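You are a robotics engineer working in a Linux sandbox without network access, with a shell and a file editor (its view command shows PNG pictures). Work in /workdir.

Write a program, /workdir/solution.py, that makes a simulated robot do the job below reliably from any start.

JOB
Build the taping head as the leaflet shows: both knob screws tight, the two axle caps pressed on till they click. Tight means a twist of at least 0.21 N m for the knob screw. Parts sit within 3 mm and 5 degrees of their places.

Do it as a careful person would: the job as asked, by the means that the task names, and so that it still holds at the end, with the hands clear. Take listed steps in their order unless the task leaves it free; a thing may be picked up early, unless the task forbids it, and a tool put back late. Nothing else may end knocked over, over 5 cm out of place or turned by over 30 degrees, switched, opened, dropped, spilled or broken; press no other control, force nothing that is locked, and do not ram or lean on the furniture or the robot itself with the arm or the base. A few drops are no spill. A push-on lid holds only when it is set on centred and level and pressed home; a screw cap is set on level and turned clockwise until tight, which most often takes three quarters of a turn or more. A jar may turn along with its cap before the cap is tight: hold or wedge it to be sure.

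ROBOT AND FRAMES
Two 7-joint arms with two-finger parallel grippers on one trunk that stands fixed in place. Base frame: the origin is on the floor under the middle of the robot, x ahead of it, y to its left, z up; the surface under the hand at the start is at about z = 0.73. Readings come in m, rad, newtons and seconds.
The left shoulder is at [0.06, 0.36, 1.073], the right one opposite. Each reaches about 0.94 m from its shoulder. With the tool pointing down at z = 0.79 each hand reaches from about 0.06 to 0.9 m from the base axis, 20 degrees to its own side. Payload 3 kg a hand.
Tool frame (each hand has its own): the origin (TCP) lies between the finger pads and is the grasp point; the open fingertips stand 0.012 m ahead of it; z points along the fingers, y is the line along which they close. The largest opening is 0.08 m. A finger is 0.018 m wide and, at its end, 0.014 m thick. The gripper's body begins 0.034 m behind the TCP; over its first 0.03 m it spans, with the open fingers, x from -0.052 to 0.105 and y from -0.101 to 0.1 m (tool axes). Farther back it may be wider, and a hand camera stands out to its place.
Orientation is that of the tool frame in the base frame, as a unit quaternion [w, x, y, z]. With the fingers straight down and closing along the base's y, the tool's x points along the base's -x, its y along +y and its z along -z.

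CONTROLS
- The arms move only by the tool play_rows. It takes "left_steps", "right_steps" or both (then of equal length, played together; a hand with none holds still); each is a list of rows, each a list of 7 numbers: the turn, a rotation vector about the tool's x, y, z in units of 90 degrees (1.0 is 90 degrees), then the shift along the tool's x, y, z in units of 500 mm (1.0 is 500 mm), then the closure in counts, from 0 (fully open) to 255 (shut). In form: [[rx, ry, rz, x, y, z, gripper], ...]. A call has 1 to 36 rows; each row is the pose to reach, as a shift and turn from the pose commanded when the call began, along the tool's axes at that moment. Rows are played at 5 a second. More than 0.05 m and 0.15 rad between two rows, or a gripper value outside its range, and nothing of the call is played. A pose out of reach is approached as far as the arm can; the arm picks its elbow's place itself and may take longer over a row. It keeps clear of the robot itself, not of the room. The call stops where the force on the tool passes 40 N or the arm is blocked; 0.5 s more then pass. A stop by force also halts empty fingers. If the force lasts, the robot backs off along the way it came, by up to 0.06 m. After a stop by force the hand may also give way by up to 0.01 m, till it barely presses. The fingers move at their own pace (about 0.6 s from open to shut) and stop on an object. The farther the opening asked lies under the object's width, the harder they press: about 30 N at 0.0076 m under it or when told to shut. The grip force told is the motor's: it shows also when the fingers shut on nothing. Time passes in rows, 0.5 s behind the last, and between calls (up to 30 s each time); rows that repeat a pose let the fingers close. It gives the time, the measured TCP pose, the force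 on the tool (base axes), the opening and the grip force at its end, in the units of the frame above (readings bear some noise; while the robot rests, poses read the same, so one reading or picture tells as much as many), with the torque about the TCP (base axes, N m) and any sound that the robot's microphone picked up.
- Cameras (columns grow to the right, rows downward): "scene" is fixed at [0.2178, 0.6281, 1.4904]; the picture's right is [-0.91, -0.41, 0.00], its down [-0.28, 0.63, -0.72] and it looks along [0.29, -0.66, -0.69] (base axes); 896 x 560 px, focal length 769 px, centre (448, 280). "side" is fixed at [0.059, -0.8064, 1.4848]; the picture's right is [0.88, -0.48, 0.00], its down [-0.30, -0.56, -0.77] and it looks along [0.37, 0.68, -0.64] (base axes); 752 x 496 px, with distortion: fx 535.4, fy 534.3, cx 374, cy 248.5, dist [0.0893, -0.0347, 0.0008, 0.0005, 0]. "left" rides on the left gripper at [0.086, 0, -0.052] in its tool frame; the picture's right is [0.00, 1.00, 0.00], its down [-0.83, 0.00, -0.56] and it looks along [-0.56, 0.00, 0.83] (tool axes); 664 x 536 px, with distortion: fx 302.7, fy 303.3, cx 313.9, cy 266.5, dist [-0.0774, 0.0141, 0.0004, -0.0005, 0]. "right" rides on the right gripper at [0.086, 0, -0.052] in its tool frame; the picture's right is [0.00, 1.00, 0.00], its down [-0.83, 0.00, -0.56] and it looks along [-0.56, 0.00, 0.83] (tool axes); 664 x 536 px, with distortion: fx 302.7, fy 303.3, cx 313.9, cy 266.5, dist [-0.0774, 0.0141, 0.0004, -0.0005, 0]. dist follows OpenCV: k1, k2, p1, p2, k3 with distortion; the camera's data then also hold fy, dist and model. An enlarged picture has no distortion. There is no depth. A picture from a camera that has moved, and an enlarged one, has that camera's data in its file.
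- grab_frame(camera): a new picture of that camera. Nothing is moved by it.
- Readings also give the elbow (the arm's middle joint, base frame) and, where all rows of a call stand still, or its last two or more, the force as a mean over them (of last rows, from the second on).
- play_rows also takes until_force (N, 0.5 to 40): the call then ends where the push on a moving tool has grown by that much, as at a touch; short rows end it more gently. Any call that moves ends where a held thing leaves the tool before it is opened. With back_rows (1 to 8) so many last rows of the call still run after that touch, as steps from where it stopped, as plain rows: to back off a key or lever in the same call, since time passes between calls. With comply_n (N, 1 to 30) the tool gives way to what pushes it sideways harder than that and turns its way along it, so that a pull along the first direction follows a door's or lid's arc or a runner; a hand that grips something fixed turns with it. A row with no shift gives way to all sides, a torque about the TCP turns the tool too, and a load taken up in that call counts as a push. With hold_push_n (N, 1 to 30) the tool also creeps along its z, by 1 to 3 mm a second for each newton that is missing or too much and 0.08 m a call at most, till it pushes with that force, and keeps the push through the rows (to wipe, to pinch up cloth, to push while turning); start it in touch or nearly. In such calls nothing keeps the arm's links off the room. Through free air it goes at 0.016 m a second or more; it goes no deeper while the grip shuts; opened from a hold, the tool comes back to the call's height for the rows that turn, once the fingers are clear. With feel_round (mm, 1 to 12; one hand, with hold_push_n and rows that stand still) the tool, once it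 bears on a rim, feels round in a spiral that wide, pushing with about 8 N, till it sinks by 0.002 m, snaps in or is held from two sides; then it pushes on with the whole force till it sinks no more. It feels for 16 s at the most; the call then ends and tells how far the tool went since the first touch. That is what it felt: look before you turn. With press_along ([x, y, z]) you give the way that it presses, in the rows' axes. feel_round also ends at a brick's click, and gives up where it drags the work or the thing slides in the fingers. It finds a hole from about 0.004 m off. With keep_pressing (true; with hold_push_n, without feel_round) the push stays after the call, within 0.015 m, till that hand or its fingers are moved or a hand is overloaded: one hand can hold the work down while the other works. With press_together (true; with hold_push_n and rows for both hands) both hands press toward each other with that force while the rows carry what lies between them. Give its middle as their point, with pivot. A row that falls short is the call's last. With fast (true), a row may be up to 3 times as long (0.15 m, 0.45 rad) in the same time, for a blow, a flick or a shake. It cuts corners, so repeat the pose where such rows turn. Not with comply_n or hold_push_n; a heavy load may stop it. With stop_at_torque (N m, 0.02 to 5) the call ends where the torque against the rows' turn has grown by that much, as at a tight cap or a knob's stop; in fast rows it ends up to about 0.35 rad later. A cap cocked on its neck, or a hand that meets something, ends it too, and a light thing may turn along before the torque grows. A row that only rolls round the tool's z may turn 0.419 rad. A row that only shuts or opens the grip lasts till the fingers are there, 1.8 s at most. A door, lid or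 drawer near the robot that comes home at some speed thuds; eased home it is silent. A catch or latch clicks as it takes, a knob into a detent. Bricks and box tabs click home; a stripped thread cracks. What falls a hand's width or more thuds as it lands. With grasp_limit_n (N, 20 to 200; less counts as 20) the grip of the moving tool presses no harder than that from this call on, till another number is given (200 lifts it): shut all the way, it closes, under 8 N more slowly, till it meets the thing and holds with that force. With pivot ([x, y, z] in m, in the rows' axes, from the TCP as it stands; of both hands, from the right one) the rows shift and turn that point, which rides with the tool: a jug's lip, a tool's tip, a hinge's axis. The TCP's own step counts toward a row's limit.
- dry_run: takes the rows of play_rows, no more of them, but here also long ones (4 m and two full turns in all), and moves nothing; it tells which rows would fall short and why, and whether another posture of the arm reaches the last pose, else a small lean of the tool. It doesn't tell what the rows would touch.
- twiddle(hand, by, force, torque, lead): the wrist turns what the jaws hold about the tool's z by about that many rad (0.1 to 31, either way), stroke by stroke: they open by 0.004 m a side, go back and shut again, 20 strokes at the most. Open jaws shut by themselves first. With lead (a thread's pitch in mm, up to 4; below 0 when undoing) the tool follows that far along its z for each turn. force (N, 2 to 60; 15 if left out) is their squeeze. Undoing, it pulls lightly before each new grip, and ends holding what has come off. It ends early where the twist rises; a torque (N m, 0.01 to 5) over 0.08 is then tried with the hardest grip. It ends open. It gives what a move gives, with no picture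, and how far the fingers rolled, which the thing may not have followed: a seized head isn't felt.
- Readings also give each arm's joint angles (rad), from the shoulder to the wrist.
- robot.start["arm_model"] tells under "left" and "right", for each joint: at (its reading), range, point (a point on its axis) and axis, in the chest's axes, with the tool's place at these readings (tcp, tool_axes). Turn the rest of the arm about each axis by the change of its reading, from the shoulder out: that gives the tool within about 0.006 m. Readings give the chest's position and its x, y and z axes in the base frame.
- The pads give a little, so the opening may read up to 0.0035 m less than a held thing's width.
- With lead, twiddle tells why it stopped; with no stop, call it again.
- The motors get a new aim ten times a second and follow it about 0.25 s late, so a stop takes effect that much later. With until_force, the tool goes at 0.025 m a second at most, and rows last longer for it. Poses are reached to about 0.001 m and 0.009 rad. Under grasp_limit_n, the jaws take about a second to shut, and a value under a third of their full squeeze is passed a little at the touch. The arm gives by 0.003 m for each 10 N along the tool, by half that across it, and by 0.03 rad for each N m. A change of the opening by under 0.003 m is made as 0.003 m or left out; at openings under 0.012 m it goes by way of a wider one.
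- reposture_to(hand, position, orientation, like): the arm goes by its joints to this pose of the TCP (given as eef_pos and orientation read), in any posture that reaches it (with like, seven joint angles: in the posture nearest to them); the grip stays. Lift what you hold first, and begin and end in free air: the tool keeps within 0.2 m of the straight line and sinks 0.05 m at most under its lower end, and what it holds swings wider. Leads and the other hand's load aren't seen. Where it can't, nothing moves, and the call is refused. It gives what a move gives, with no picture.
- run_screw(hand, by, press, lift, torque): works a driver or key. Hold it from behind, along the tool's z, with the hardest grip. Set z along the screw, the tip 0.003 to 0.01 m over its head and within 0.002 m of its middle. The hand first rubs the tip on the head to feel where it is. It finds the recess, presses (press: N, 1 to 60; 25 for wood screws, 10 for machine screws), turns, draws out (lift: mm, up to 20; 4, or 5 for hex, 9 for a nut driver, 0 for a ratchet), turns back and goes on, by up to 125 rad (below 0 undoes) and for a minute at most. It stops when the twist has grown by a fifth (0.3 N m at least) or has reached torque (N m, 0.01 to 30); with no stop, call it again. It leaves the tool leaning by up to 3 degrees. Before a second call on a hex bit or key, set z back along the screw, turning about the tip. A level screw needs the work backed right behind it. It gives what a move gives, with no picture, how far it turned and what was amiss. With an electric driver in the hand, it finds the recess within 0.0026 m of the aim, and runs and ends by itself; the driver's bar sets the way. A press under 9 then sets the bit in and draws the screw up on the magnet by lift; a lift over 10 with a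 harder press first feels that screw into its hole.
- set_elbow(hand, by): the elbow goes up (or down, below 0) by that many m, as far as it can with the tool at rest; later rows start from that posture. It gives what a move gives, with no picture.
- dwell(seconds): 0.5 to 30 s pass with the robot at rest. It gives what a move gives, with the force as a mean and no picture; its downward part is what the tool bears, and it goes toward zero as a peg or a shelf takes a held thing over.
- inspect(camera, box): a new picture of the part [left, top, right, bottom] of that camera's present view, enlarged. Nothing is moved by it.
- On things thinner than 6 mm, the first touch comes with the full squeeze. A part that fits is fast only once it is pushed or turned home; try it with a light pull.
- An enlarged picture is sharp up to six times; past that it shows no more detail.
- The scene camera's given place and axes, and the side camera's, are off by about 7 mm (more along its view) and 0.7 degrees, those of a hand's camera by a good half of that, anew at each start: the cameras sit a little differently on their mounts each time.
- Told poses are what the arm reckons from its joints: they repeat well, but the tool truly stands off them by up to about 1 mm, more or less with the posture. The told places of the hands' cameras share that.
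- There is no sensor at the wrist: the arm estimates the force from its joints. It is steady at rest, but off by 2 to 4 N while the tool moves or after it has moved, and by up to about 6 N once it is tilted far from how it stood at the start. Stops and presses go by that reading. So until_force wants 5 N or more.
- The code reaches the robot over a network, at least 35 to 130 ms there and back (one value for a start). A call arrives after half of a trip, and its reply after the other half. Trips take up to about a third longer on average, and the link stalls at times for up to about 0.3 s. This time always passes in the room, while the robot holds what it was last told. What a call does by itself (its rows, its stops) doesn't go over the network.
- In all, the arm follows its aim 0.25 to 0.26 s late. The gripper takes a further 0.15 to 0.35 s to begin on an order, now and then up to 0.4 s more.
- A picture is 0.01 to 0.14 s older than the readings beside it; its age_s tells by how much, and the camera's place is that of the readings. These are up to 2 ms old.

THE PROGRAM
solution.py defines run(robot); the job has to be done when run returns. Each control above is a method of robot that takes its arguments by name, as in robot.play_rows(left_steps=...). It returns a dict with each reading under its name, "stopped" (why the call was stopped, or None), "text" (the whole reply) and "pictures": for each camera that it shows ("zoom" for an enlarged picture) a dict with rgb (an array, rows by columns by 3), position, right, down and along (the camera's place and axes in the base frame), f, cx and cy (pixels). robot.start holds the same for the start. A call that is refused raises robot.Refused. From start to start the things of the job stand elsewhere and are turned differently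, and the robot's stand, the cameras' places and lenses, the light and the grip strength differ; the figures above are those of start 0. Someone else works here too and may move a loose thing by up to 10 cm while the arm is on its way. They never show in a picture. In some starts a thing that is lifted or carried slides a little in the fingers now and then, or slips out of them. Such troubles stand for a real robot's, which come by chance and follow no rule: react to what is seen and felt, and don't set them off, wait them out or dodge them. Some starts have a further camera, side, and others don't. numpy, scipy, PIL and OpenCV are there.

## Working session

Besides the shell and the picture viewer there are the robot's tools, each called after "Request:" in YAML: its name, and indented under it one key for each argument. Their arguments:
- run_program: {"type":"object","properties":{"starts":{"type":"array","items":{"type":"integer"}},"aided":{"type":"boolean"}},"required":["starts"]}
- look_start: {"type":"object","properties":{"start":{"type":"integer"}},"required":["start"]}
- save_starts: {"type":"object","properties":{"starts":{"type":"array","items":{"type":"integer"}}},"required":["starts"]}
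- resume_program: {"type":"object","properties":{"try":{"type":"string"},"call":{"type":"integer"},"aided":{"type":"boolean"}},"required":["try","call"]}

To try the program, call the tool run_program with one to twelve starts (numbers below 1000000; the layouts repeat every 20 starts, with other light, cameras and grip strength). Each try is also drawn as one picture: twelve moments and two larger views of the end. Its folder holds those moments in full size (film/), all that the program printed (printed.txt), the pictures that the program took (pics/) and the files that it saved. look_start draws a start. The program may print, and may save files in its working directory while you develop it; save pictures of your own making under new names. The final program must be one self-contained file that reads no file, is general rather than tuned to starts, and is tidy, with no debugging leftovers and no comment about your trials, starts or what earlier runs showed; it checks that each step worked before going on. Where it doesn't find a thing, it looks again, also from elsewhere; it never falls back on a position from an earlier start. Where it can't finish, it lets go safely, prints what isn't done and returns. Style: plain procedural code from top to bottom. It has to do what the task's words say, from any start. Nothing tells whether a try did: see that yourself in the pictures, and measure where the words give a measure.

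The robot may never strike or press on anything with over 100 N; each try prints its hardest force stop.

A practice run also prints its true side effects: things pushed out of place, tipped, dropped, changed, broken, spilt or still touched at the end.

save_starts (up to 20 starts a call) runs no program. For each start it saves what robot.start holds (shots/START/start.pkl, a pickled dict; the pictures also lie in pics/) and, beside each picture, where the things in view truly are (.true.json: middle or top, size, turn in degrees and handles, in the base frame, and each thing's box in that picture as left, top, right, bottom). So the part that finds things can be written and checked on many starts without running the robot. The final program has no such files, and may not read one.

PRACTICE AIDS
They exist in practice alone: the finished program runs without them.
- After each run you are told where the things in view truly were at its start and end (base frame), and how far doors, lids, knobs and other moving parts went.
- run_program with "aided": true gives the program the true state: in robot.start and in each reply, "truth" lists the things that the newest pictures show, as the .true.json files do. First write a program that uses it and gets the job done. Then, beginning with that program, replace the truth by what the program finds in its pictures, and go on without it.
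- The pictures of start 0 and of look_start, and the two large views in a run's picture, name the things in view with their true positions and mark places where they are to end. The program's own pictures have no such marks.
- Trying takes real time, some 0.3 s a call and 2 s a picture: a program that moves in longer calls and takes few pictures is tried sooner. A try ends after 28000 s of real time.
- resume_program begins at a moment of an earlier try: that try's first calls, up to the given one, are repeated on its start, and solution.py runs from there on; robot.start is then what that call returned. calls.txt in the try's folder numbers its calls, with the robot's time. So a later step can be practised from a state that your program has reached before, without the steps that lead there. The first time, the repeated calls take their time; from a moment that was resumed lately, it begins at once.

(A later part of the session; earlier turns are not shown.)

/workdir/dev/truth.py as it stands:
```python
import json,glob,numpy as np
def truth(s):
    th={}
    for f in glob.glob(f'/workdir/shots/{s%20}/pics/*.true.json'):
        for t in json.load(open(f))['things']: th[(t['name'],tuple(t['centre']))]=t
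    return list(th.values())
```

```bash
cd /workdir && cat src/20_vision.py src/25_find.py
```

```text
# ---------------------------------------------------------------- pictures

CAMERA_ON_TOOL = pose([0.0864, 0, -0.0528], np.array([[0, 1, 0], [-0.8269, 0, -0.5623], [-0.5623, 0, 0.8269]]).T)


def told_tool(picture):
    axes = Rotation.from_matrix(np.array([picture["right"], picture["down"], picture["along"]]).T)
    return pose(picture["position"], axes.as_matrix()) @ inv(CAMERA_ON_TOOL)


def intrinsics(picture):
    return np.array([[picture["f"], 0, picture["cx"] - 0.5],
                     [0, picture.get("fy", picture["f"]), picture["cy"] - 0.5], [0, 0, 1]])


def make_view(hand, picture, opening):
    K, image = intrinsics(picture), picture["rgb"]
    if picture.get("dist") is not None:
        image = cv2.undistort(image, K, np.asarray(picture["dist"], float))
    image = cv2.GaussianBlur(image.astype(np.float32), (0, 0), 0.8)
    grain = np.median(norm(image[::4, 2::4] - image[::4, :-2:4])) / 2
    return {"hand": hand, "image": image, "K": K, "tool": told_tool(picture), "opening": opening,
            "faint": max(2.5, 2.5 * grain)}


def camera(view):
    return view["tool"] @ ARMS[view["hand"]]["mount"]


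def project(view, points):
    x = carry(inv(camera(view)), points) @ view["K"].T
    return x[..., :2] / np.maximum(x[..., 2:], 1e-3)


def zoom_box(hand, points, margin):
    """Box of the hand camera's picture that holds these points with a margin round them."""
    arm = ARMS[hand]
    x = carry(inv(arm["tool"] @ arm["mount"]), points)
    x[:, 2] = np.maximum(x[:, 2], 0.03)
    x[:, :2] = np.clip(x[:, :2], -1.3 * x[:, 2:], 1.3 * x[:, 2:])
    uv = cv2.projectPoints(x, np.zeros(3), np.zeros(3), arm["K"], arm["dist"])[0][:, 0]
    size = arm["size"]
    low, high = np.clip(uv.min(0), 0, size), np.clip(uv.max(0), 0, size)
    extent = high - low + 2 * margin * arm["K"][0, 0] / x[:, 2].mean()
    half = size / 2 * np.clip((extent / size).max(), 1 / 6, 1)
    centre = np.clip((low + high) / 2, half, size - half)
    return [int(v) for v in (*(centre - half), *(centre + half))]


def look(robot, hand, points=None, margin=0.012):
    """A picture from the hand's camera, enlarged on the points if any are given."""
    arm = ARMS[hand]
    if points is None:
        picture = robot.grab_frame(camera=hand)["pictures"][hand]
    else:
        picture = robot.inspect(camera=hand, box=zoom_box(hand, points, margin))["pictures"]["zoom"]
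    view = make_view(hand, picture, arm["opening"])
    arm["trim"] = inv(arm["told"]) @ view["tool"]
    arm["tool"] = view["tool"]
    follow()
    return view


# ------------------------------------------------------------ edge fitting

def behind(points, eye, bodies, slack=0.3 * MM):
    """Which points are hidden from the eye by one of the convex bodies."""
    hidden = np.zeros(len(points), bool)
    for planes in bodies:
        a = points @ planes[:, :3].T - planes[:, 3] + slack
        b = planes[:, :3] @ eye - planes[:, 3] + slack
        t = a / np.where(a == b, 1e-12, a - b)
        enter = np.where((a > 0) & (b <= 0), t, 0).max(1)
        leave = np.where((a <= 0) & (b > 0), t, 1).min(1)
        hidden |= (enter < leave) & ~((a > 0) & (b > 0)).any(1)
    return hidden


def covered(points, view, others):
    """Which points the fingers or other things hide, or the picture leaves out."""
    eye = camera(view)[:3, 3]
    uv = project(view, points)
    hidden = ((uv < 6) | (uv > np.array(view["image"].shape[1::-1]) - 7)).any(1)
    boxes = [np.c_[np.vstack([-np.eye(3), np.eye(3)]), np.r_[-low, high]]
             for low, high in hand_boxes(view["opening"])[:7]]
    back = inv(view["tool"])
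    hidden |= behind(carry(back, points), carry(back, eye), boxes, -0.5 * MM)
    rays = unit(points - eye)
    for thing in others:
        shape, back = MODELS[thing["kind"]], inv(thing["T"])
        near = np.nonzero(~hidden & (norm(np.cross(rays, middle(thing) - eye)) < shape["radius"]))[0]
        if len(near):
            hidden[near] = behind(carry(back, points[near]), carry(back, eye), shape["planes"], -0.2 * MM)
    return hidden


def visible_edges(kind, T, view, others):
    shape = MODELS[kind]
    edges = shape["edges"]
    eye = carry(inv(T), camera(view)[:3, 3])
    rays = eye - edges[:, :3]
    front_a, front_b = (edges[:, 6:9] * rays).sum(1) > 0, (edges[:, 9:12] * rays).sum(1) > 0
    keep = (front_a != front_b) | (front_a & front_b & (edges[:, 12] != SMOOTH))
    edges, rays = edges[keep], unit(rays[keep])
    lifted = edges[:, :3] + 0.004 * rays * (edges[:, 12:] == BORE)
    keep = ~behind(lifted, eye, shape["planes"])
    keep[keep] = ~covered(carry(T, lifted[keep]), view, others)
    return edges[keep]


def find_edges(view, points, directions, reach):
    """Searches the picture across model edges.

    Gives, for each point, the direction in space across its edge, how far that
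    way the picture's edge lies, its strength, and the size of a pixel there.
    """
    C = camera(view)
    uv = project(view, points)
    along = unit(project(view, points + 1e-4 * directions) - uv)
    across = along[:, ::-1] * [1, -1]
    normal = unit(np.cross(points - C[:3, 3], directions))
    gain = ((project(view, points + 1e-4 * normal) - uv) * across).sum(1) / 1e-4
    span = max(1.5, reach * np.median(np.abs(gain)))
    steps = np.arange(-np.ceil(1.5 * span) - 1, np.ceil(1.5 * span) + 1.1, 0.5)
    line = uv[:, None] + steps[None, :, None] * across[:, None]
    profile = sum(cv2.remap(view["image"], (line + k * along[:, None]).astype(np.float32), None,
                            cv2.INTER_LINEAR, borderMode=cv2.BORDER_REPLICATE) for k in (-1.5, 0, 1.5)) / 3
    slope = norm(profile[:, 2:] - profile[:, :-2])
    before, here, after, steps = slope[:, :-2], slope[:, 1:-1], slope[:, 2:], steps[2:-2]
    peaks = (here >= after) & (here > before) & (here > view["faint"])
    merit = peaks * np.sqrt(here) * np.exp(-0.5 * (steps / span) ** 2)
    best = np.arange(len(points)), merit.argmax(1)
    bend = np.minimum(before[best] - 2 * here[best] + after[best], -1e-6)
    shift = steps[best[1]] + 0.5 * np.clip(0.5 * (before[best] - after[best]) / bend, -1, 1)
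    return normal, shift / gain, here[best] * peaks[best] / view["faint"], 1 / np.abs(gain)


def measure(T, edges, views, reach):
    """find_edges over several views, with the points in front."""
    found = []
    for view, e in zip(views, edges):
        if len(e):
            points = carry(T, e[:, :3])
            found.append((points, *find_edges(view, points, e[:, 3:6] @ T[:3, :3].T, reach)))
    return [np.concatenate(column) for column in zip(*found)]


def support(kind, T, views, others=()):
    """Share of the model's visible edge points that the pictures show, and their number."""
    edges = [visible_edges(kind, T, view, others) for view in views]
    count = sum(len(e) for e in edges)
    if not count:
        return 0.0, 0
    _, _, offset, strength, pixel = measure(T, edges, views, 0.4 * MM)
    return np.mean((strength > 0) & (np.abs(offset) < np.maximum(0.5 * MM, 0.9 * pixel))), count


def fit(kind, start, views, freedom, reach, others=(), axes=np.eye(3)):
    """Pose that lays the model's edges on the pictures', and its support.

    freedom: how far the pose may stray from the start, along and about the
    axes, in mm and degrees. reach: how far off the edges are first sought, in mm.
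    """
    freedom = np.asarray(freedom, float) * np.repeat([MM, DEG], 3)
    pivot = pose(carry(start, MODELS[kind]["middle"]), axes)
    x, T = np.zeros(6), start
    for reach in np.geomspace(reach, 0.5, int(2.5 * np.log(reach / 0.5)) + 2) * MM:
        edges = [visible_edges(kind, T, view, others) for view in views]
        if sum(len(e) for e in edges) < 8:
            return T, 0.0
        points, normal, offset, strength, pixel = measure(T, edges, views, reach)
        arms = points - carry(T, MODELS[kind]["middle"])
        J = np.c_[normal @ axes, np.cross(arms, normal) @ axes] * freedom
        sigma = np.maximum(0.5 * pixel, max(0.12 * MM, 0.4 * reach))
        step = np.zeros(6)
        for _ in range(6):
            weight = np.minimum(strength / 4, 1) / (sigma ** 2 + (offset - J @ step) ** 2) / 4
            step = np.linalg.solve(J.T @ (J * weight[:, None]) + np.eye(6), J.T @ (weight * offset) - x)
        x = x + step
        T = pivot @ twist(x * freedom) @ inv(pivot) @ start
    return T, support(kind, T, views, others)[0]


# ------------------------------------------------------------ finding things

HUES = {"red": (4, 12), "orange": (32, 8), "yellow": (46, 6), "green": (139, 25), "blue": (227, 20)}
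CELL = 2 * MM
TABLE_AREA = np.array([[0.14, -0.80], [1.10, 0.70]])

# The ways each kind can rest: its tilt, the colour and outline of the patch that
# marks it from above, and in how many ways it may be turned for one such patch.
RESTS = {
    "frame": [(0, "blue", rounded(230, 130, 12, DECK), 2)],
    "block": [(0, "black", rounded(108, 44, 4, BLOCK_TOP), 1)],
    "plate": [(0, "black", rounded(44, 16, 3, 30, HANDLE), 2)],
    "press": [(0, "black", circle(24, 57), 1)],
    "wiper": [(0, "red", circle(17, 66), 1)],
    "chute": [(0, "green", rounded(58, 18, 4, 66), 2)],
    "sleeve": [(0, "dark", circle(7.5, 67), 1)],
    "guide": [(0, "dark", circle(4.5, 65), 1)],
    "upper bush": [(0, "orange", circle(15, 18), 1)],
    "lower bush": [(0, "orange", circle(15, 5), 1)],
    "screw": [(65.5, "red", circle(13, 16, (9, 0)), 8)],
    "cap": [(0, "yellow", circle(9, 12), 1)],
}


def resting(kind, tilt, position, yaw):
    """Pose of a thing that rests on the table with this tilt."""
    shape, R = MODELS[kind], turn("y", tilt * DEG)
    shift = -R[:, 2] * shape["middle"][2]
    shift[2] = -(shape["edges"][:, :3] @ R[2]).min() if tilt else 0
    return pose([*position[:2], TABLE_Z], turn("z", yaw)) @ pose(shift, R)


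def colour_map(view, colour):
    """How much each pixel has the colour, judged against the table's grey."""
    if "hsv" not in view:
        pixels = view["image"][:340:4, ::4].reshape(-1, 3)
        order = np.argsort(pixels.sum(1))
        grey = np.median(pixels[order[len(order) // 2:len(order) * 4 // 5]], axis=0)
        view["hsv"] = cv2.split(cv2.cvtColor(view["image"] / np.maximum(grey, 1), cv2.COLOR_RGB2HSV))
    hue, saturation, value = view["hsv"]
    vivid = np.clip((saturation - 0.25) / 0.2, 0, 1)
    if colour == "black":
        return np.clip((0.72 - value) / 0.27, 0, 1) * (1 - vivid)
    if colour == "dark":
        return np.clip(1.2 - value, 0, 1) * (1 - 0.5 * vivid)
    if colour == "print":
        lines = cv2.morphologyEx(value, cv2.MORPH_BLACKHAT, np.ones((7, 7), np.uint8)) > 0.06
        return np.minimum(3 * cv2.blur(lines.astype(np.float32), (9, 9)), 1) * (1 - vivid)
    centre, width = HUES[colour]
    return vivid * np.exp(-(((hue - centre + 180) % 360 - 180) / width) ** 4)


def plan_view(views, colour, height, area, others):
    """Map of a colour on a level plane, as the mean over the views that see each cell."""
    size = tuple(int(n) for n in (area[1] - area[0]) / CELL)
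    x, y = np.meshgrid(*(np.linspace(a, b, n // 3) for a, b, n in zip(*area, size)))
    grid = np.c_[x.ravel(), y.ravel(), np.full(x.size, height)]
    plane = np.array([[CELL, 0, area[0, 0]], [0, CELL, area[0, 1]], [0, 0, height], [0, 0, 1]])
    total = weights = np.zeros(size[::-1], np.float32)
    for view in views:
        seen = ~covered(grid, view, others) / norm(grid - camera(view)[:3, 3]) ** 2
        weight = cv2.resize(seen.reshape(x.shape).astype(np.float32), size)
        warp = view["K"] @ inv(camera(view))[:3] @ plane
        total = total + weight * cv2.warpPerspective(colour_map(view, colour), warp, size,
                                                     flags=cv2.INTER_LINEAR | cv2.WARP_INVERSE_MAP)
        weights = weights + weight
    return total / np.maximum(weights, 3)


def template(outline, yaw):
    """Weights that reward a colour inside an outline and punish it just outside."""
    corners = (outline * MM @ turn("z", yaw).T)[:, :2] / CELL
    rim = int(np.clip(np.abs(corners).max() / 8, 3, 12))
    half = int(np.abs(corners).max()) + rim + 2
    inside = cv2.fillConvexPoly(np.zeros((2 * half + 1,) * 2, np.uint8), np.int32((corners + half) * 16), 1, shift=4)
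    around = cv2.dilate(inside, cv2.getStructuringElement(cv2.MORPH_ELLIPSE, (2 * rim + 1,) * 2)) - inside
    return np.float32(inside / inside.sum() - around / around.sum())


def guesses(kind, rest, views, area, others, count):
    """The places where the patch of a resting thing shows best: its match, and poses to try."""
    tilt, colour, outline, ways = rest
    centre = outline.mean(0)
    radii = norm(outline - centre)
    plan = plan_view(views, colour, TABLE_Z + centre[2] * MM, area, others)
    yaws = np.arange(0, np.pi, min(15 * DEG, 12 / radii.max())) if np.ptp(radii) > 0.1 else [0.0]
    best, which = np.zeros_like(plan), np.zeros(plan.shape, int)
    for k, yaw in enumerate(yaws):
        match = cv2.filter2D(plan, -1, template(outline - centre, yaw), borderType=cv2.BORDER_CONSTANT)
        best, which = np.maximum(best, match), np.where(match > best, k, which)
    for _ in range(count):
        _, match, _, cell = cv2.minMaxLoc(best)
        if match < (0.35 if colour in HUES else 0.2):
            return
        turns = yaws[which[cell[::-1]]] + np.arange(ways) * 2 * np.pi / ways
        yield match, [resting(kind, tilt, area[0] + CELL * np.array(cell) - (turn("z", a) @ centre)[:2] * MM, a)
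                      for a in turns]
        cv2.circle(best, cell, int(radii.max() * MM / CELL) + 4, 0, -1)


def best_views(views, point, count=4):
    """The views that show a point from nearest by."""
    seeing = [v for v in views if not covered(point[None], v, [])[0]]
    return sorted(seeing, key=lambda v: norm(camera(v)[:3, 3] - point))[:count]


def overlap(a, b):
    """Whether two things would stand in one another."""
    for first, second in ((a, b), (b, a)):
        points = carry(inv(second["T"]), skin_of(first))
        for planes in MODELS[second["kind"]]["planes"]:
            if ((points @ planes[:, :3].T - planes[:, 3]).max(1) < -2.5 * MM).any():
                return True
    return False


def find(kind, views, others, count=1, area=TABLE_AREA, least=0.95):
    """Up to so many things of a kind that rest on the table, the clearest first."""
    found = []
    for rest in RESTS[kind]:
        for match, starts in guesses(kind, rest, views, area, others, count + 7):
            near = best_views(views, carry(starts[0], MODELS[kind]["middle"]))
            T, share = max((fit(kind, start, near, (8, 8, 1, 0.1, 0.1, 20), 6, others) for start in starts),
                           key=lambda result: result[1])
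            found.append({"kind": kind, "T": T, "score": share + match})
    chosen = []
    for thing in sorted(found, key=lambda thing: -thing["score"]):
        if thing["score"] > least and not any(overlap(thing, other) for other in chosen + others):
            chosen.append(thing)
    return chosen[:count]


def find_easel(views):
    """The leaflet's board: the place where there is print on it and none just beside it."""
    rim = [((x, side * 206), (0, side)) for x in range(-130, 60, 20) for side in (-1, 1)]
    rim += [((-146, y), (-1, 0)) for y in range(-190, 191, 20)]
    points = np.array([[*(np.array(at) + gap * np.array(out)), 0] for gap in (-45, -22, -2, 14, 30, 50) for at, out in rim]) * MM
    signs = np.repeat([1, -1], 3 * len(rim))
    maps = [colour_map(view, "print") for view in views]
    best = np.array([0.75, 0.0, 0.0])
    for spans, count in (((0.3, 0.4, 0.5), (31, 33, 11)), ((0.025, 0.03, 0.12), (11, 13, 9))):
        xs, ys, yaws = (np.linspace(b - s, b + s, n) for b, s, n in zip(best, spans, count))
        shifts = np.array([(x, y, 0) for x in xs for y in ys])
        boards = np.concatenate([carry(resting("easel", -60, (0, 0), yaw), points) + shifts[:, None] for yaw in yaws])
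        score = 0
        for view, printed in zip(views, maps):
            seen = cv2.remap(printed, project(view, boards).astype(np.float32), None, cv2.INTER_LINEAR)
            score = score + seen @ signs
        turned, shifted = divmod(score.argmax(), len(shifts))
        best = np.r_[shifts[shifted, :2], yaws[turned]]
    T, share = fit("easel", resting("easel", -60, best[:2], best[2]), views, (8, 8, 1, 0.1, 0.1, 3), 10)
    return [{"kind": "easel", "T": T}] if share > 0.3 else []


def calibrate(hand, frame, views):
    """Finds how the camera sits on the hand from several views of the frame. Gives the misfit."""
    marks = np.array([(*p, z) for p in PINS + POSTS for z in (DECK, PIN_TOP)]) * MM
    fits = max(([fit("frame", frame["T"] @ pose(rotation=turn("z", flip)), [view], (10, 10, 10, 3, 3, 3), 12)
                 for view in views] for flip in (0, np.pi)), key=lambda found: sum(share for _, share in found))
    seen = [(view, project(view, carry(T, marks))) for view, (T, share) in zip(views, fits) if share > 0.65]
    if len(seen) < 4:
        return np.inf
    start = max(fits, key=lambda found: found[1])[0]

    def misfit(x):
        ARMS[hand]["mount"], frame["T"] = CAMERA_ON_TOOL @ twist(x[:6]), start @ twist(x[6:])
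        points = carry(frame["T"], marks)
        errors = [(project(view, points) - uv) * norm(points - camera(view)[:3, 3])[:, None] / view["K"][0, 0]
                  for view, uv in seen]
        level = [2 * (frame["T"][2, 3] - TABLE_Z), *(0.6 * frame["T"][:2, 2])]
        return np.r_[np.ravel(errors), level, 0.15 * x[:3], 0.06 * x[3:6]] / MM

    errors = misfit(least_squares(misfit, np.zeros(12), x_scale=MM).x)
    return np.sqrt(np.mean(errors[:-9] ** 2)) * MM
```

```bash
cd /workdir && cat src/30_motion.py src/40_plan.py
```

```text
# ------------------------------------------------------------------ motion

SHOULDER = {"left": np.array([0.06, 0.36, 1.073]), "right": np.array([0.06, -0.36, 1.073])}
SIDE = {"left": 1, "right": -1}
PARKED = {hand: pose([0.34, SIDE[hand] * 0.66, 1.04], pointing(0)) for hand in HANDS}
FULL_OPENING = 0.08
CLEAR_Z = TABLE_Z + 0.13
CORNERS = np.array(list(itertools.product((0, 1), repeat=3)))


def read_arms(reply):
    for hand, arm in ARMS.items():
        w, x, y, z = reply[hand + "_orientation"]
        arm["told"] = pose(reply[hand + "_eef_pos"], Rotation.from_quat([x, y, z, w]).as_matrix())
        arm["tool"] = arm["told"] @ arm["trim"]
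        arm["opening"] = reply[hand + "_finger_gap"]
    follow()
    return reply


def set_up(robot):
    ARMS.clear()
    THINGS.clear()
    for hand in HANDS:
        picture = robot.start["pictures"][hand]
        ARMS[hand] = {"closure": 0, "mount": CAMERA_ON_TOOL, "held": None, "trim": np.eye(4),
                      "K": intrinsics(picture), "dist": np.asarray(picture.get("dist", np.zeros(5)), float),
                      "size": np.array(picture["rgb"].shape[1::-1])}
    read_arms(robot.start)


def mid_yaw(hand, position):
    """Yaw of the tool at which the wrist stands in the middle of its range."""
    return heading(position - SHOULDER[hand]) - SIDE[hand] * 45 * DEG


def yaw_of(hand, T):
    """The tool's yaw, counted the way that the wrist can turn."""
    centre = mid_yaw(hand, T[:3, 3])
    return centre + wrap(heading(T[:2, 1]) - np.pi / 2 - centre)


def strain(hand, T):
    """How awkward a pose is for the arm: 0 when easy, 1 at its limits, more beyond."""
    wrist = carry(T, [0, 0, -0.207]) - SHOULDER[hand]
    axial = wrist @ T[:3, 2]
    span = np.hypot(axial, np.sqrt(wrist @ wrist - axial ** 2) - 0.088)
    roll = abs(yaw_of(hand, T) - mid_yaw(hand, T[:3, 3])) / DEG
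    return max(0, (span - 0.62) / 0.085, (0.30 - span) / 0.17, (roll - 90) / 60)


def boxes_of(hand):
    """The boxes that enclose the hand as it is, with what it holds."""
    arm = ARMS[hand]
    boxes = hand_boxes(arm["opening"])
    if arm["held"]:
        load = carry(inv(arm["grip"]), MODELS[arm["held"]["kind"]]["skin"])
        boxes = np.concatenate([boxes, [[load.min(0), load.max(0)]]])
    return boxes


def lowest(T, boxes):
    return carry(T, boxes[:, :1] + CORNERS * (boxes[:, 1:] - boxes[:, :1]))[..., 2].min()


def aloft(T, boxes, level=CLEAR_Z):
    """The pose over T at which all the boxes are above the level."""
    return raised(T, max(0, level - lowest(T, boxes)))


def obstacles(some):
    """Points on these things; the easel, which is less well known, is made larger."""
    points = [np.zeros((0, 3))]
    for thing in some:
        if thing["kind"] == "easel":
            points.append(carry(thing["T"], MODELS["easel"]["skin"] * [1.06, 1.08, 1] + [0, 0, 0.015]))
        else:
            points.append(skin_of(thing))
    return np.vstack(points)


def clearance(T, boxes, points, enough=0.02):
    """Distance between boxes in the frame T and the nearest of the points."""
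    local = carry(inv(T), points)
    local = local[((local > boxes.min((0, 1)) - enough) & (local < boxes.max((0, 1)) + enough)).all(1)]
    outside = np.maximum(np.maximum(boxes[:, :1] - local, local - boxes[:, 1:]), 0)
    return norm(outside).min(initial=enough)


def between(A, B, step=0.03, angle=0.13):
    """Poses along the straight way from A to B, without A."""
    x = untwist(inv(A) @ B)
    n = int(max(norm(x[:3]) / step, norm(x[3:]) / angle)) + 1
    return [A @ twist(x * (i + 1) / n) for i in range(n)]


def swing(hand, A, B):
    """Poses from A to B that turn the wrist within its range and keep off the shoulder."""
    yaws = yaw_of(hand, A), yaw_of(hand, B)
    plain = [pose(rotation=turn("z", -yaw) @ T[:3, :3]) for yaw, T in zip(yaws, (A, B))]
    nod = untwist(inv(plain[0]) @ plain[1])
    radii = [norm((T[:3, 3] - SHOULDER[hand])[:2]) for T in (A, B)]
    n = int(max(norm(B[:3, 3] - A[:3, 3]) / 0.035, np.hypot(yaws[1] - yaws[0], norm(nod)) / 0.13)) + 1
    poses = []
    for t in np.arange(1, n + 1) / n:
        position = (1 - t) * A[:3, 3] + t * B[:3, 3]
        out = (position - SHOULDER[hand])[:2]
        least = min(0.38, (1 - t) * radii[0] + t * radii[1])
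        position[:2] += unit(out) * max(0, least - norm(out))
        poses.append(pose(position, turn("z", (1 - t) * yaws[0] + t * yaws[1])) @ plain[0] @ twist(t * nod))
    return poses


def rows_for(hand, poses):
    back = inv(ARMS[hand]["tool"])
    steps = (untwist(back @ T) for T in poses)
    return [[*map(float, x[3:] / (np.pi / 2)), *map(float, x[:3] / 0.5), ARMS[hand]["closure"]] for x in steps]


def in_reach(robot, hand, stops):
    """Whether the arm can follow a way through these poses."""
    poses = []
    for A, B in zip([ARMS[hand]["tool"]] + stops, stops):
        poses += swing(hand, A, B)[::-6][::-1]
    try:
        return "every row is in reach" in robot.dry_run(**{hand + "_steps": rows_for(hand, poses)})["text"]
    except robot.Refused:
        return False


def off_by(hand, T):
    """How far the tool is from a pose; a radian counts as 0.15 m."""
    x = untwist(inv(T) @ ARMS[hand]["tool"])
    return max(norm(x[:3]), 0.15 * norm(x[3:]))


def play(robot, hand, poses, rest=0, **options):
    """Moves the hand through the poses, until it is stopped or falls short. Gives the last reply."""
    calls, first = [[]], ARMS[hand]["tool"]
    for T in poses:
        if len(calls[-1]) == 30 or norm(untwist(inv(first) @ T)[3:]) > 2.7:
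            first = calls[-1][-1]
            calls.append([])
        calls[-1].append(T)
    calls[-1] += [calls[-1][-1]] * rest
    for call in calls:
        reply = read_arms(robot.play_rows(**{hand + "_steps": rows_for(hand, call)}, **options))
        if reply["stopped"] or off_by(hand, call[-1]) > 0.007:
            break
    return reply


def move(robot, hand, T, rest=0):
    """A short, straight move through free air."""
    return play(robot, hand, between(ARMS[hand]["tool"], T), rest)


def feel(robot, hand, T, force=10, rest=0):
    """A slow, straight move that ends at a touch."""
    return play(robot, hand, between(ARMS[hand]["tool"], T, 0.005, 0.03), rest, until_force=force)


def set_jaws(robot, hand, opening, **options):
    ARMS[hand]["closure"] = int(round(255 * (1 - np.clip(opening / FULL_OPENING, 0, 1))))
    return play(robot, hand, [ARMS[hand]["tool"]], **options)


def travel(robot, hand, target):
    """Takes the hand up, over everything, and down to the target. Tells whether it got there."""
    start, boxes = ARMS[hand]["tool"], boxes_of(hand)
    points = obstacles(without(ARMS[hand]["held"]))
    for level in CLEAR_Z + np.arange(0, 0.25, 0.04):
        up, over = aloft(start, boxes, level), aloft(target, boxes, level)
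        way = swing(hand, up, over)
        if all(clearance(T, boxes, points) > 0.012 for T in way[:-1]):
            break
    if not in_reach(robot, hand, [up, over, target]):
        return False
    rise = between(start, up) + [up] if up[2, 3] > start[2, 3] else []
    sink = [over] + between(over, target) if over[2, 3] > target[2, 3] else []
    play(robot, hand, rise + way + sink, rest=3)
    return off_by(hand, target) < 0.007


def park(robot, hand):
    if off_by(hand, PARKED[hand]) > 0.03 and not travel(robot, hand, PARKED[hand]):
        move(robot, hand, aloft(ARMS[hand]["tool"], boxes_of(hand), CLEAR_Z + 0.14))
        x, y, z, w = Rotation.from_matrix(PARKED[hand][:3, :3]).as_quat()
        read_arms(robot.reposture_to(hand=hand, position=PARKED[hand][:3, 3].tolist(), orientation=[w, x, y, z]))


def make_room(robot, hand):
    """Takes the other hand out of this one's way."""
    park(robot, HANDS[hand == "left"])


# ---------------------------------------------------------------- planning

# How each kind is held: its width between the pads, the point that the pads'
# ends close on, and the height on it that the fingertips have to stay above.
HOLDS = {"guide": (24, (0, 0, 51), 0), "wiper": (34, (0, 0, 51), 0), "press": (48, (0, 0, 44), 0),
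         "sleeve": (22, (0, 0, 53), 0), "chute": (21, (0, 1.5, 51), 0), "plate": (16, (0, -2, 15), 8),
         "lower bush": (15.8, (0, 0, 12), 6.5), "upper bush": (30, (0, 0, 16), 10.5),
         "screw": (27.6, (0, 0, 27), 16), "cap": (18, (0, 0, 8), 2.5)}
ROUND = set(HOLDS) - {"chute", "plate"}
SPINS = [pose(rotation=turn("z", a * DEG)) for a in range(0, 360, 10)]


def opening_for(kind, grip):
    """How far the jaws open to pass round a thing."""
    points = carry(inv(grip), MODELS[kind]["skin"])
    in_the_way = (np.abs(points[:, 0]) < 0.011) & (points[:, 2] < 0.012) & (np.abs(points[:, 1]) < 0.034)
    return 2 * np.abs(points[in_the_way, 1]).max() + 0.012


def grips_for(kind, T, askew=False):
    """Tool poses, in a thing's frame, by which it can be taken as it stands or lies."""
    _, point, floor = HOLDS[kind]
    if upright(T):
        T, yaw, level = np.eye(4), 0.0, floor * MM
        turns = itertools.product((0,) if kind in ROUND else (0, 180), (0, 15, -15, 30, -25, 45))
    else:
        yaw, level = heading(T[:3, 2]), TABLE_Z + 2 * MM
        turns = list(itertools.product((0, 180), (-45, -35, -25, -15, 0, 15, 25, 35, 45)))
        if askew:
            turns += itertools.product([a for a in range(0, 360, 15) if a % 180], (0, -20, 20, 40))
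    tools = [pose(carry(T, np.array(point) * MM), pointing(yaw + a * DEG, tilt * DEG)) @ pose([0, 0, -0.006])
             for a, tilt in turns]
    return [inv(T) @ aloft(tool, hand_boxes(0)[:1], level) for tool in tools]


def room_cost(tool, boxes, points):
    """What it costs to have the hand here: nothing upright in the clear, endless where it would touch."""
    if lean(tool) > 52 * DEG or lowest(tool, boxes[6:]) < TABLE_Z + 0.006 or lowest(tool, boxes) < TABLE_Z + MM:
        return np.inf
    room = min(clearance(raised(tool, 0.004), boxes[:6], points), clearance(tool, boxes[6:], points))
    return 0.012 / room - 0.6 + (lean(tool) / (30 * DEG)) ** 2 if room > 0.003 else np.inf


def arm_cost(hand, tool):
    effort = max(strain(hand, tool), strain(hand, raised(tool, max(0, CLEAR_Z + 0.03 - tool[2, 3]))))
    turning = abs(yaw_of(hand, tool) - mid_yaw(hand, tool[:3, 3]))
    return 2 * effort ** 2 + 0.1 * turning if effort < 1.1 else np.inf


def rated(kind, poses, grip, others):
    """For each hand, the poses of a thing at which this grip is possible, the cheapest first."""
    boxes, points = hand_boxes(opening_for(kind, grip)), obstacles(others)
    skew = 0 if kind not in ROUND else 4 * abs(grip[2, 1])
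    choices = {hand: [] for hand in HANDS}
    for place in poses:
        near = points[norm(points[:, :2] - place[:2, 3]) < 0.3]
        for T in [place @ spin for spin in SPINS] if kind in ROUND and upright(place) else [place]:
            room = room_cost(T @ grip, boxes, near) + skew
            for hand in HANDS if room < np.inf else ():
                choices[hand].append((room + arm_cost(hand, T @ grip), T))
    return {hand: sorted((c for c in choices[hand] if c[0] < np.inf), key=lambda c: c[0]) for hand in HANDS}


def options(kind, starts, goals, others, straight=False):
    """Ways to take a thing from a start to a goal, as (hand, grip, rated starts, rated goals)."""
    ways = []
    for grip in grips_for(kind, starts[0], askew=not upright(goals[0])):
        if not straight or lean(grip) < DEG:
            takes = rated(kind, starts, grip, others)
            if any(takes.values()):
                puts = rated(kind, goals, grip, others)
                ways += [(hand, grip, takes[hand], puts[hand]) for hand in HANDS if takes[hand] and puts[hand]]
    return ways


def unlike(choices):
    """The choices that differ clearly from the first."""
    first = choices[0][1]
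    return [(cost, T) for cost, T in choices
            if norm(T[:3, 3] - first[:3, 3]) > 0.02 or norm(untwist(inv(first) @ T)[3:]) > 25 * DEG]


def visit(T, grip):
    """The tool's way down to a thing at T and up again."""
    over = raised(T, max(0, CLEAR_Z - T[2, 3])) @ grip
    return [over, T @ grip, over]


def choose(robot, candidates, goals, straight=False):
    """The easiest way within reach to take one of the things to a goal: thing, hand and tool pose."""
    ways = [(thing, *way) for thing in candidates if goals
            for way in options(thing["kind"], [thing["T"]], goals, without(thing), straight)]
    for _ in range(30):
        ways = [way for way in ways if way[3] and way[4]]
        if not ways:
            break
        ways.sort(key=lambda w: w[3][0][0] + w[4][0][0] + 0.3 * (off_by(w[1], PARKED[w[1]]) < 0.03))
        thing, hand, grip, takes, puts = ways[0]
        make_room(robot, hand)
        if not in_reach(robot, hand, visit(takes[0][1], grip)):
            takes[:] = unlike(takes)
        elif not in_reach(robot, hand, visit(takes[0][1], grip) + visit(puts[0][1], grip)):
            puts[:] = unlike(puts)
        else:
            return thing, hand, takes[0][1] @ grip
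    return None


def free_places(thing, tilt):
    """Roomy poses for a thing on the part of the table that is known to bear things."""
    kind = thing["kind"]
    points = obstacles(THINGS)[::3]
    grid = np.array(list(itertools.product(*(np.arange(a, b, 0.02) for a, b in TABLE_AREA.T))))
    grid = grid[[cv2.pointPolygonTest(TABLE["outline"], tuple(p), True) > 0.02 for p in grid]]
    room = cKDTree(points[:, :2]).query(grid)[0]
    far = np.max([norm(grid - SHOULDER[hand][:2]) for hand in HANDS], axis=0)
    merit = np.minimum(room, 0.11) - 0.1 * np.maximum(0, far - 0.68)
    spots = []
    for spot in grid[np.argsort(-merit)][:np.sum(room > 0.045)]:
        if len(spots) < 8 and all(norm(spot - other) > 0.07 for other in spots):
            spots.append(spot)
    yaws = [0] if kind in ROUND and not tilt else range(0, 360, 30)
    bounds = np.array([[MODELS[kind]["skin"].min(0), MODELS[kind]["skin"].max(0)]])
    poses = [resting(kind, tilt, spot, yaw * DEG) for spot in spots for yaw in yaws]
    return [T for T in poses if clearance(T, bounds, obstacles(without(thing))) > 0.015]


def stopovers(thing, tilt, goals, straight=False):
    """Free places from which a thing is easily taken on to a goal."""
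    places = free_places(thing, tilt)
    ways = options(thing["kind"], places, goals, without(thing), straight) if places and goals else []
    totals = [(cost + puts[0][0], T) for _, _, takes, puts in ways for cost, T in takes]
    least = min((total for total, _ in totals), default=0)
    return [place for place in places if any(total < least + 1.5 and np.allclose(T[:, 2:], place[:, 2:])
                                             and (thing["kind"] in ROUND or np.allclose(T, place))
                                             for total, T in totals)]


def next_move(robot, kind, seat):
    """What to do next to get a part of this kind on its seat.

    That is the move itself where it can be made. Else the part is stood up or
    taken to a better place first, or a neighbour is taken out of its way.
    Gives thing, hand, tool pose, the goals and the thing that they lie on.
    """
    frame, straight = head()[0], kind == "screw"
    goals = [frame["T"] @ seat]
    plan = choose(robot, loose(kind), goals, straight)
    if plan:
        return *plan, goals, frame
    for thing in sorted(loose(kind), key=lambda thing: not upright(thing["T"])):
        if kind == "screw" and not upright(thing["T"]):
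            host = things("block")[0]
            stands = [host["T"] @ pose(np.array([*hole, BLOCK_TOP - SHANK]) * MM) for hole in BLOCK_HOLES]
            stands = [T for T in stands if all(norm(other["T"][:3, 3] - T[:3, 3]) > 0.01 for other in things(kind))]
        else:
            host, stands = None, stopovers(thing, 0, goals, straight)
        plan = choose(robot, [thing], stands)
        if plan:
            return *plan, stands, host
        if not upright(thing["T"]):
            places = stopovers(thing, np.arccos(thing["T"][2, 2]) / DEG, stands)
            plan = choose(robot, [thing], places)
            if plan:
                return *plan, places, None
    for thing in loose(kind):
        for blocker in blockers(thing):
            places = free_places(blocker, 0 if upright(blocker["T"]) else np.arccos(blocker["T"][2, 2]) / DEG)
            places = [T for T in places if norm(T[:2, 3] - thing["T"][:2, 3]) > 0.14]
            plan = choose(robot, [blocker], places)
            if plan:
                return *plan, places, None
    raise Trouble(f"no way was found to take the {NAMES[kind]} to its place")


def blockers(thing):
    """The loose neighbours of a thing, first those without which it could be taken."""
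    def cost_without(neighbour):
        grips = grips_for(thing["kind"], thing["T"])
        takes = (rated(thing["kind"], [thing["T"]], grip, without(thing, neighbour)) for grip in grips)
        return min((choices[0][0] for take in takes for choices in take.values() if choices), default=np.inf)

    def distance(neighbour):
        return norm(skin_of(neighbour)[:, :2] - middle(thing)[:2]).min()

    near = [other for other in without(thing, *head()) if other["kind"] in HOLDS and distance(other) < 0.11]
    return sorted(near, key=lambda other: (cost_without(other), distance(other)))
```

```bash
cd /workdir && cat dev/t8.py dev/h.py dev/build.py dev/e5.py
```

```text
from h import *
core.in_reach=lambda *a:True; core.make_room=lambda *a:None; core.off_by=lambda *a:1
def seat(p,z): return pose(np.array([*p,z])*MM)
STEPS=[('lower bush',seat(PRESS_PIN,12),42),('press',seat(PRESS_PIN,17),1),('upper bush',seat(PRESS_PIN,61),3.5)]+[('guide',seat(p,12),1) for p in GUIDE_PINS]+[('wiper',seat(WIPER_PIN,12),1),('chute',seat((-2,-46),12),1)]+[('sleeve',seat(p,12),1) for p in POSTS]+[('plate',seat((0,0),80),1)]+[('screw',seat(p,73),0) for p in POSTS]+[('cap',seat(p,85),0) for p in (PRESS_PIN,WIPER_PIN)]
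for s in sys.argv[1].split(','):
    THINGS[:]=pickle.load(open(f'things_{s}.pkl','rb')); t0=time.time(); out=[]
    TABLE['outline']=cv2.convexHull(np.float32(obstacles(THINGS)[:,:2]))
    for k,S,drop in STEPS:
        for i in range(6):
            try: t,h,tool,goals,host=next_move(None,k,raised(S,drop*MM))
            except Trouble: out.append(k.upper()+'!!'); loose(k)[0]['seat']=S; follow(); break
            grip=inv(t['T'])@tool; c,g=rated(t['kind'],goals,grip,without(t))[h][0]
            c0=room_cost(tool,hand_boxes(opening_for(t['kind'],grip)),obstacles(without(t)))+arm_cost(h,tool)
            d=f"{t['kind']} {h[0]} {c0:.1f}+{c:.1f} t{lean(tool)/DEG:.0f}/{lean(g@grip)/DEG:.0f}"
            if abs(grip[2,1])>0.01: d+=f' skew{np.arcsin(abs(grip[2,1]))/DEG:.0f}'
            if host is head()[0]:
                if c+c0>2.5: out.append(d)
                t['seat']=S; follow(); break
            if host is None: out.append(d+f"->{g[:2,3]}")
            elif c+c0>5.5: out.append(d)
            t['T']=g
        else: out.append(k+' LOOP'); loose(k)[0]['seat']=S; follow()
    print(s,'; '.join(out),f'{time.time()-t0:.0f}s')
import sys,glob,pickle,time; sys.path.insert(0,'/workdir/dev')
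import core; from core import *
from truth import truth
np.set_printoptions(precision=3,suppress=True,linewidth=170)
KIND={'head frame':'frame','spacer sleeve':'sleeve','guide roller':'guide','wiper roller':'wiper','press roller':'press','flanged bush':'lower bush','tape chute':'chute','cover plate':'plate','knob screw':'screw','axle cap':'cap'}
def load(s,run=None):
    L=pickle.load(open(sorted(glob.glob(f'/workdir/runs/{run or "0[01][019]"}_start{s}/log.pkl'))[-1],'rb'))
    ARMS.clear(); THINGS.clear()
    for h in HANDS: ARMS[h]={'mount':CAMERA_ON_TOOL,'held':None}
    return [dict(make_view(p['hand'],p,p['gap']),tag=p['tag']) for p in L]
def overlay(view,things,scale=1):
    im=np.clip(view['image'][:,:,::-1],0,255).astype(np.uint8); im=cv2.resize(im,None,fx=scale,fy=scale,interpolation=cv2.INTER_CUBIC)
    for t in things:
        e=visible_edges(t['kind'],t['T'],view,[o for o in things if o is not t])
        for u,v in project(view,carry(t['T'],e[:,:3])): cv2.circle(im,(int(((u+.5)*scale-.5)*16),int(((v+.5)*scale-.5)*16)),12,(255,0,255),-1,cv2.LINE_AA,4)
    return im
def sheet(ims,cols,name='/workdir/dev/v.png',sc=1):
    ims=list(ims)
    while len(ims)%cols: ims.append(np.zeros_like(ims[0]))
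    o=np.vstack([np.hstack(ims[i:i+cols]) for i in range(0,len(ims),cols)])
    cv2.imwrite(name,cv2.resize(o,None,fx=sc,fy=sc,interpolation=cv2.INTER_AREA))
import sys,glob
core=''.join(open(f).read() for f in sorted(glob.glob('/workdir/src/*.py')))
open('/workdir/dev/core.py','w').write(core)
extra=''.join('\n'+open('/workdir/dev/'+f).read() for f in sys.argv[1:])
open('/workdir/solution.py','w').write(core+extra)
import pickle
def run(robot):
    set_up(robot); LOG=[]
    fr=[t for t in robot.start['truth'] if t['name']=='head frame'][0]['centre']
    def go(h,T):
        A=ARMS[h]['tool']; r=play(robot,h,swing(h,A,T),rest=2)
        if not arrived(h,T): print('short',h,T[:3,3],r['stopped'],r[h+'_joint angles'])
    def snap(h,tag,pts=None):
        p=robot.grab_frame(camera=h)['pictures'][h] if pts is None else robot.inspect(camera=h,box=zoom_box(h,pts,0.012))['pictures']['zoom']
        p.update(hand=h,tag=tag,gap=ARMS[h]['opening']); LOG.append(p)
    park=lambda h: pose([0.30,SIDE[h]*0.64,1.04],pointing(0))
    for h in HANDS:
        play(robot,h,between(ARMS[h]['tool'],pose([*ARMS[h]['tool'][:2,3],1.06],pointing(0))))
    go('right',park('right'))
    for h in HANDS:
        s=SIDE[h]
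        for x,y in [(0.44,0.40),(0.66,0.38),(0.66,0.12),(0.42,0.10)]:
            go(h,pose([x,s*y-0.04,1.04],pointing(0,15*DEG))); snap(h,'survey')
        out=(np.array(fr)-SHOULDER[h])[:2]; p=SHOULDER[h][:2]+unit(out)*min(norm(out),0.68); p=np.r_[p,0.98]
        pts=np.array([[fr[0]+a,fr[1]+b,z] for a in(-.11,.11) for b in(-.11,.11) for z in(.74,.80)])
        for yaw,tilt in[(130,0),(65,-12),(0,15),(-60,0),(-120,0)]:
            go(h,pose(p,pointing(mid_yaw(h,p)+s*yaw*DEG,tilt*DEG))); snap(h,'cal',pts)
        go(h,raised(ARMS[h]['tool'],0.06)); go(h,park(h))
    pickle.dump(LOG,open('log.pkl','wb'))
```

```bash
cd /workdir && cat dev/t7.py dev/truth.py; ls runs/009_start21 runs/009_start21/*| head -60; head -c 3000 runs/009_start21/printed.txt; python - <<'E'
import json,glob
f=sorted(glob.glob('/workdir/shots/0/*true.json')+glob.glob('/workdir/shots/0/pics/*true.json'))
print(f)
print(open(f[0]).read()[:2500])
E
```

```text
from h import *
COUNT={'block':1,'plate':1,'press':1,'wiper':1,'chute':1,'sleeve':2,'guide':3,'upper bush':1,'lower bush':1,'screw':2,'cap':2}
for s in sys.argv[1].split(','):
    s=int(s); A=load(s); V=[v for v in A if v['tag']=='survey']
    fr=find('frame',V,[],least=0.7)[0]
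    ms=[calibrate(h,fr,[v for v in A if v['hand']==h and v['tag']=='cal']) for h in HANDS]
    th=[fr]+find_easel(V); out=[]
    for k,n in COUNT.items():
        F=find(k,V,th,n+1,least=0.7); tr=[t for t in truth(s) if (KIND[t['name']] if t['tilt']!=180 else 'upper bush')==k]
        if len(F)<n: out.append(k+' MISSING')
        for i,f in enumerate(F[:n+1]):
            d=min([norm(middle(f)[:2]-t['centre'][:2]) for t in tr] or [0])
            if i<n and (d>0.004 or f['score']<1.1): out.append(f"{k} {d*1000:.0f}mm {f['score']:.2f}")
            if i==n and f['score']>0.88: out.append(f"false {k} {f['score']:.2f}({F[n-1]['score']:.2f})")
        th+=F[:n]
    print(s,np.round(np.array(ms)*1000,2),out)
    pickle.dump(th,open(f'things_{s}.pkl','wb')); pickle.dump(({h:ARMS[h]['mount'] for h in HANDS},fr),open(f'cal_{s}.pkl','wb'))
import json,glob,numpy as np
def truth(s):
    th={}
    for f in glob.glob(f'/workdir/shots/{s%20}/pics/*.true.json'):
        for t in json.load(open(f))['things']: th[(t['name'],tuple(t['centre']))]=t
    return list(th.values())
runs/009_start21/calls.txt
runs/009_start21/film.png
runs/009_start21/log.pkl
runs/009_start21/printed.txt
runs/009_start21/solution.py

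runs/009_start21:
calls.txt
film
film.png
log.pkl
pics
printed.txt
solution.py

runs/009_start21/film:
00_0s.png
01_5s.png
02_12s.png
03_17s.png
04_23s.png
05_29s.png
06_40s.png
07_47s.png
08_53s.png
09_59s.png
10_68s.png
11_70s.png

runs/009_start21/pics:
000_left.json
000_left.png
000_right.json
000_right.png
000_scene.json
000_scene.png
000_side.json
000_side.png
006_left.json
006_left.png
008_left.json
008_left.png
011_left.json
011_left.png
013_left.json
013_left.png
016_zoom.json
016_zoom.png
018_zoom.json
018_zoom.png
021_zoom.json
021_zoom.png
023_zoom.json
023_zoom.png
026_zoom.json
026_zoom.png
033_right.json
033_right.png
035_right.json
035_right.png
['/workdir/shots/0/pics/000_left.true.json', '/workdir/shots/0/pics/000_right.true.json', '/workdir/shots/0/pics/000_scene.true.json', '/workdir/shots/0/pics/000_side.true.json']
{"time_s": 0.0, "things": [{"name": "head frame", "centre": [0.445, -0.008, 0.778], "size": [0.23, 0.13, 0.095], "yaw": -85.0, "tilt": 0, "foot_top_z": [0.73, 0.825], "box": [-41, -28, 210, 91]}, {"name": "spacer sleeve", "centre": [0.491, 0.192, 0.764], "size": [0.022, 0.022, 0.068], "yaw": -99.0, "tilt": 0, "foot_top_z": [0.73, 0.798], "box": [267, 23, 298, 55]}, {"name": "spacer sleeve", "centre": [0.689, 0.316, 0.764], "size": [0.022, 0.022, 0.068], "yaw": 137.0, "tilt": 0, "foot_top_z": [0.73, 0.798], "box": [378, 208, 406, 249]}, {"name": "guide roller", "centre": [0.421, 0.236, 0.763], "size": [0.024, 0.024, 0.066], "yaw": 148.0, "tilt": 0, "foot_top_z": [0.73, 0.796]}, {"name": "guide roller", "centre": [0.336, -0.032, 0.763], "size": [0.024, 0.024, 0.066], "yaw": -83.0, "tilt": 0, "foot_top_z": [0.73, 0.796]}, {"name": "guide roller", "centre": [0.335, 0.174, 0.763], "size": [0.024, 0.024, 0.066], "yaw": 112.0, "tilt": 0, "foot_top_z":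 [0.73, 0.796]}, {"name": "wiper roller", "centre": [0.649, 0.198, 0.763], "size": [0.034, 0.034, 0.066], "yaw": -75.0, "tilt": 0, "foot_top_z": [0.73, 0.796], "box": [281, 175, 311, 223]}, {"name": "press roller", "centre": [0.58, 0.057, 0.758], "size": [0.048, 0.048, 0.057], "yaw": -97.0, "tilt": 0, "foot_top_z": [0.73, 0.787], "box": [135, 114, 199, 170]}, {"name": "flanged bush", "centre": [0.321, -0.161, 0.739], "size": [0.03, 0.03, 0.018], "yaw": 178.0, "tilt": 0, "foot_top_z": [0.73, 0.748]}, {"name": "flanged bush", "centre": [0.415, 0.152, 0.739], "size": [0.03, 0.03, 0.018], "yaw": -76.0, "tilt": 180, "foot_top_z": [0.73, 0.748]}, {"name": "tape chute", "centre": [0.466, 0.263, 0.763], "size": [0.058, 0.021, 0.066], "yaw": -85.0, "tilt": 0, "foot_top_z": [0.73, 0.796], "box": [327, -20, 404, 26]}, {"name": "cover plate", "centre": [0.455, -0.454, 0.746], "size": [0.23, 0.13, 0.031], "yaw": -92.0, "tilt": 0, "foot_top_z": [0.73, 0.761]}, {"name": "knob screw", "centre": [0.648, -0.326, 0.74], "size": [0.028, 0.028, 0.035], "yaw": -102.0, "tilt": 65, "foot_top_z": [0.72, 0.76]}, {"name": "knob screw", "centre": [0.575, -0.257, 0.74], "size": [0.028, 0.028, 0.035], "yaw": 71.0, "tilt": 65, "foot_top_z": [0.718, 0.762]}, {"name": "axle cap", "centre": [0.512, -0.185, 0.738], "size": [0.018, 0.018, 0.016], "yaw": 26.0, "tilt": 0, "foot_top_z": [0.73, 0.746], "box": [-41, 80, -28, 94]}, {"name": "axle cap", "centre": [0.583, -0.485, 0.738], "size": [0.018, 0.018, 0.016], "yaw": -34.0, "tilt": 0, "foot_top_z": [0.
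```

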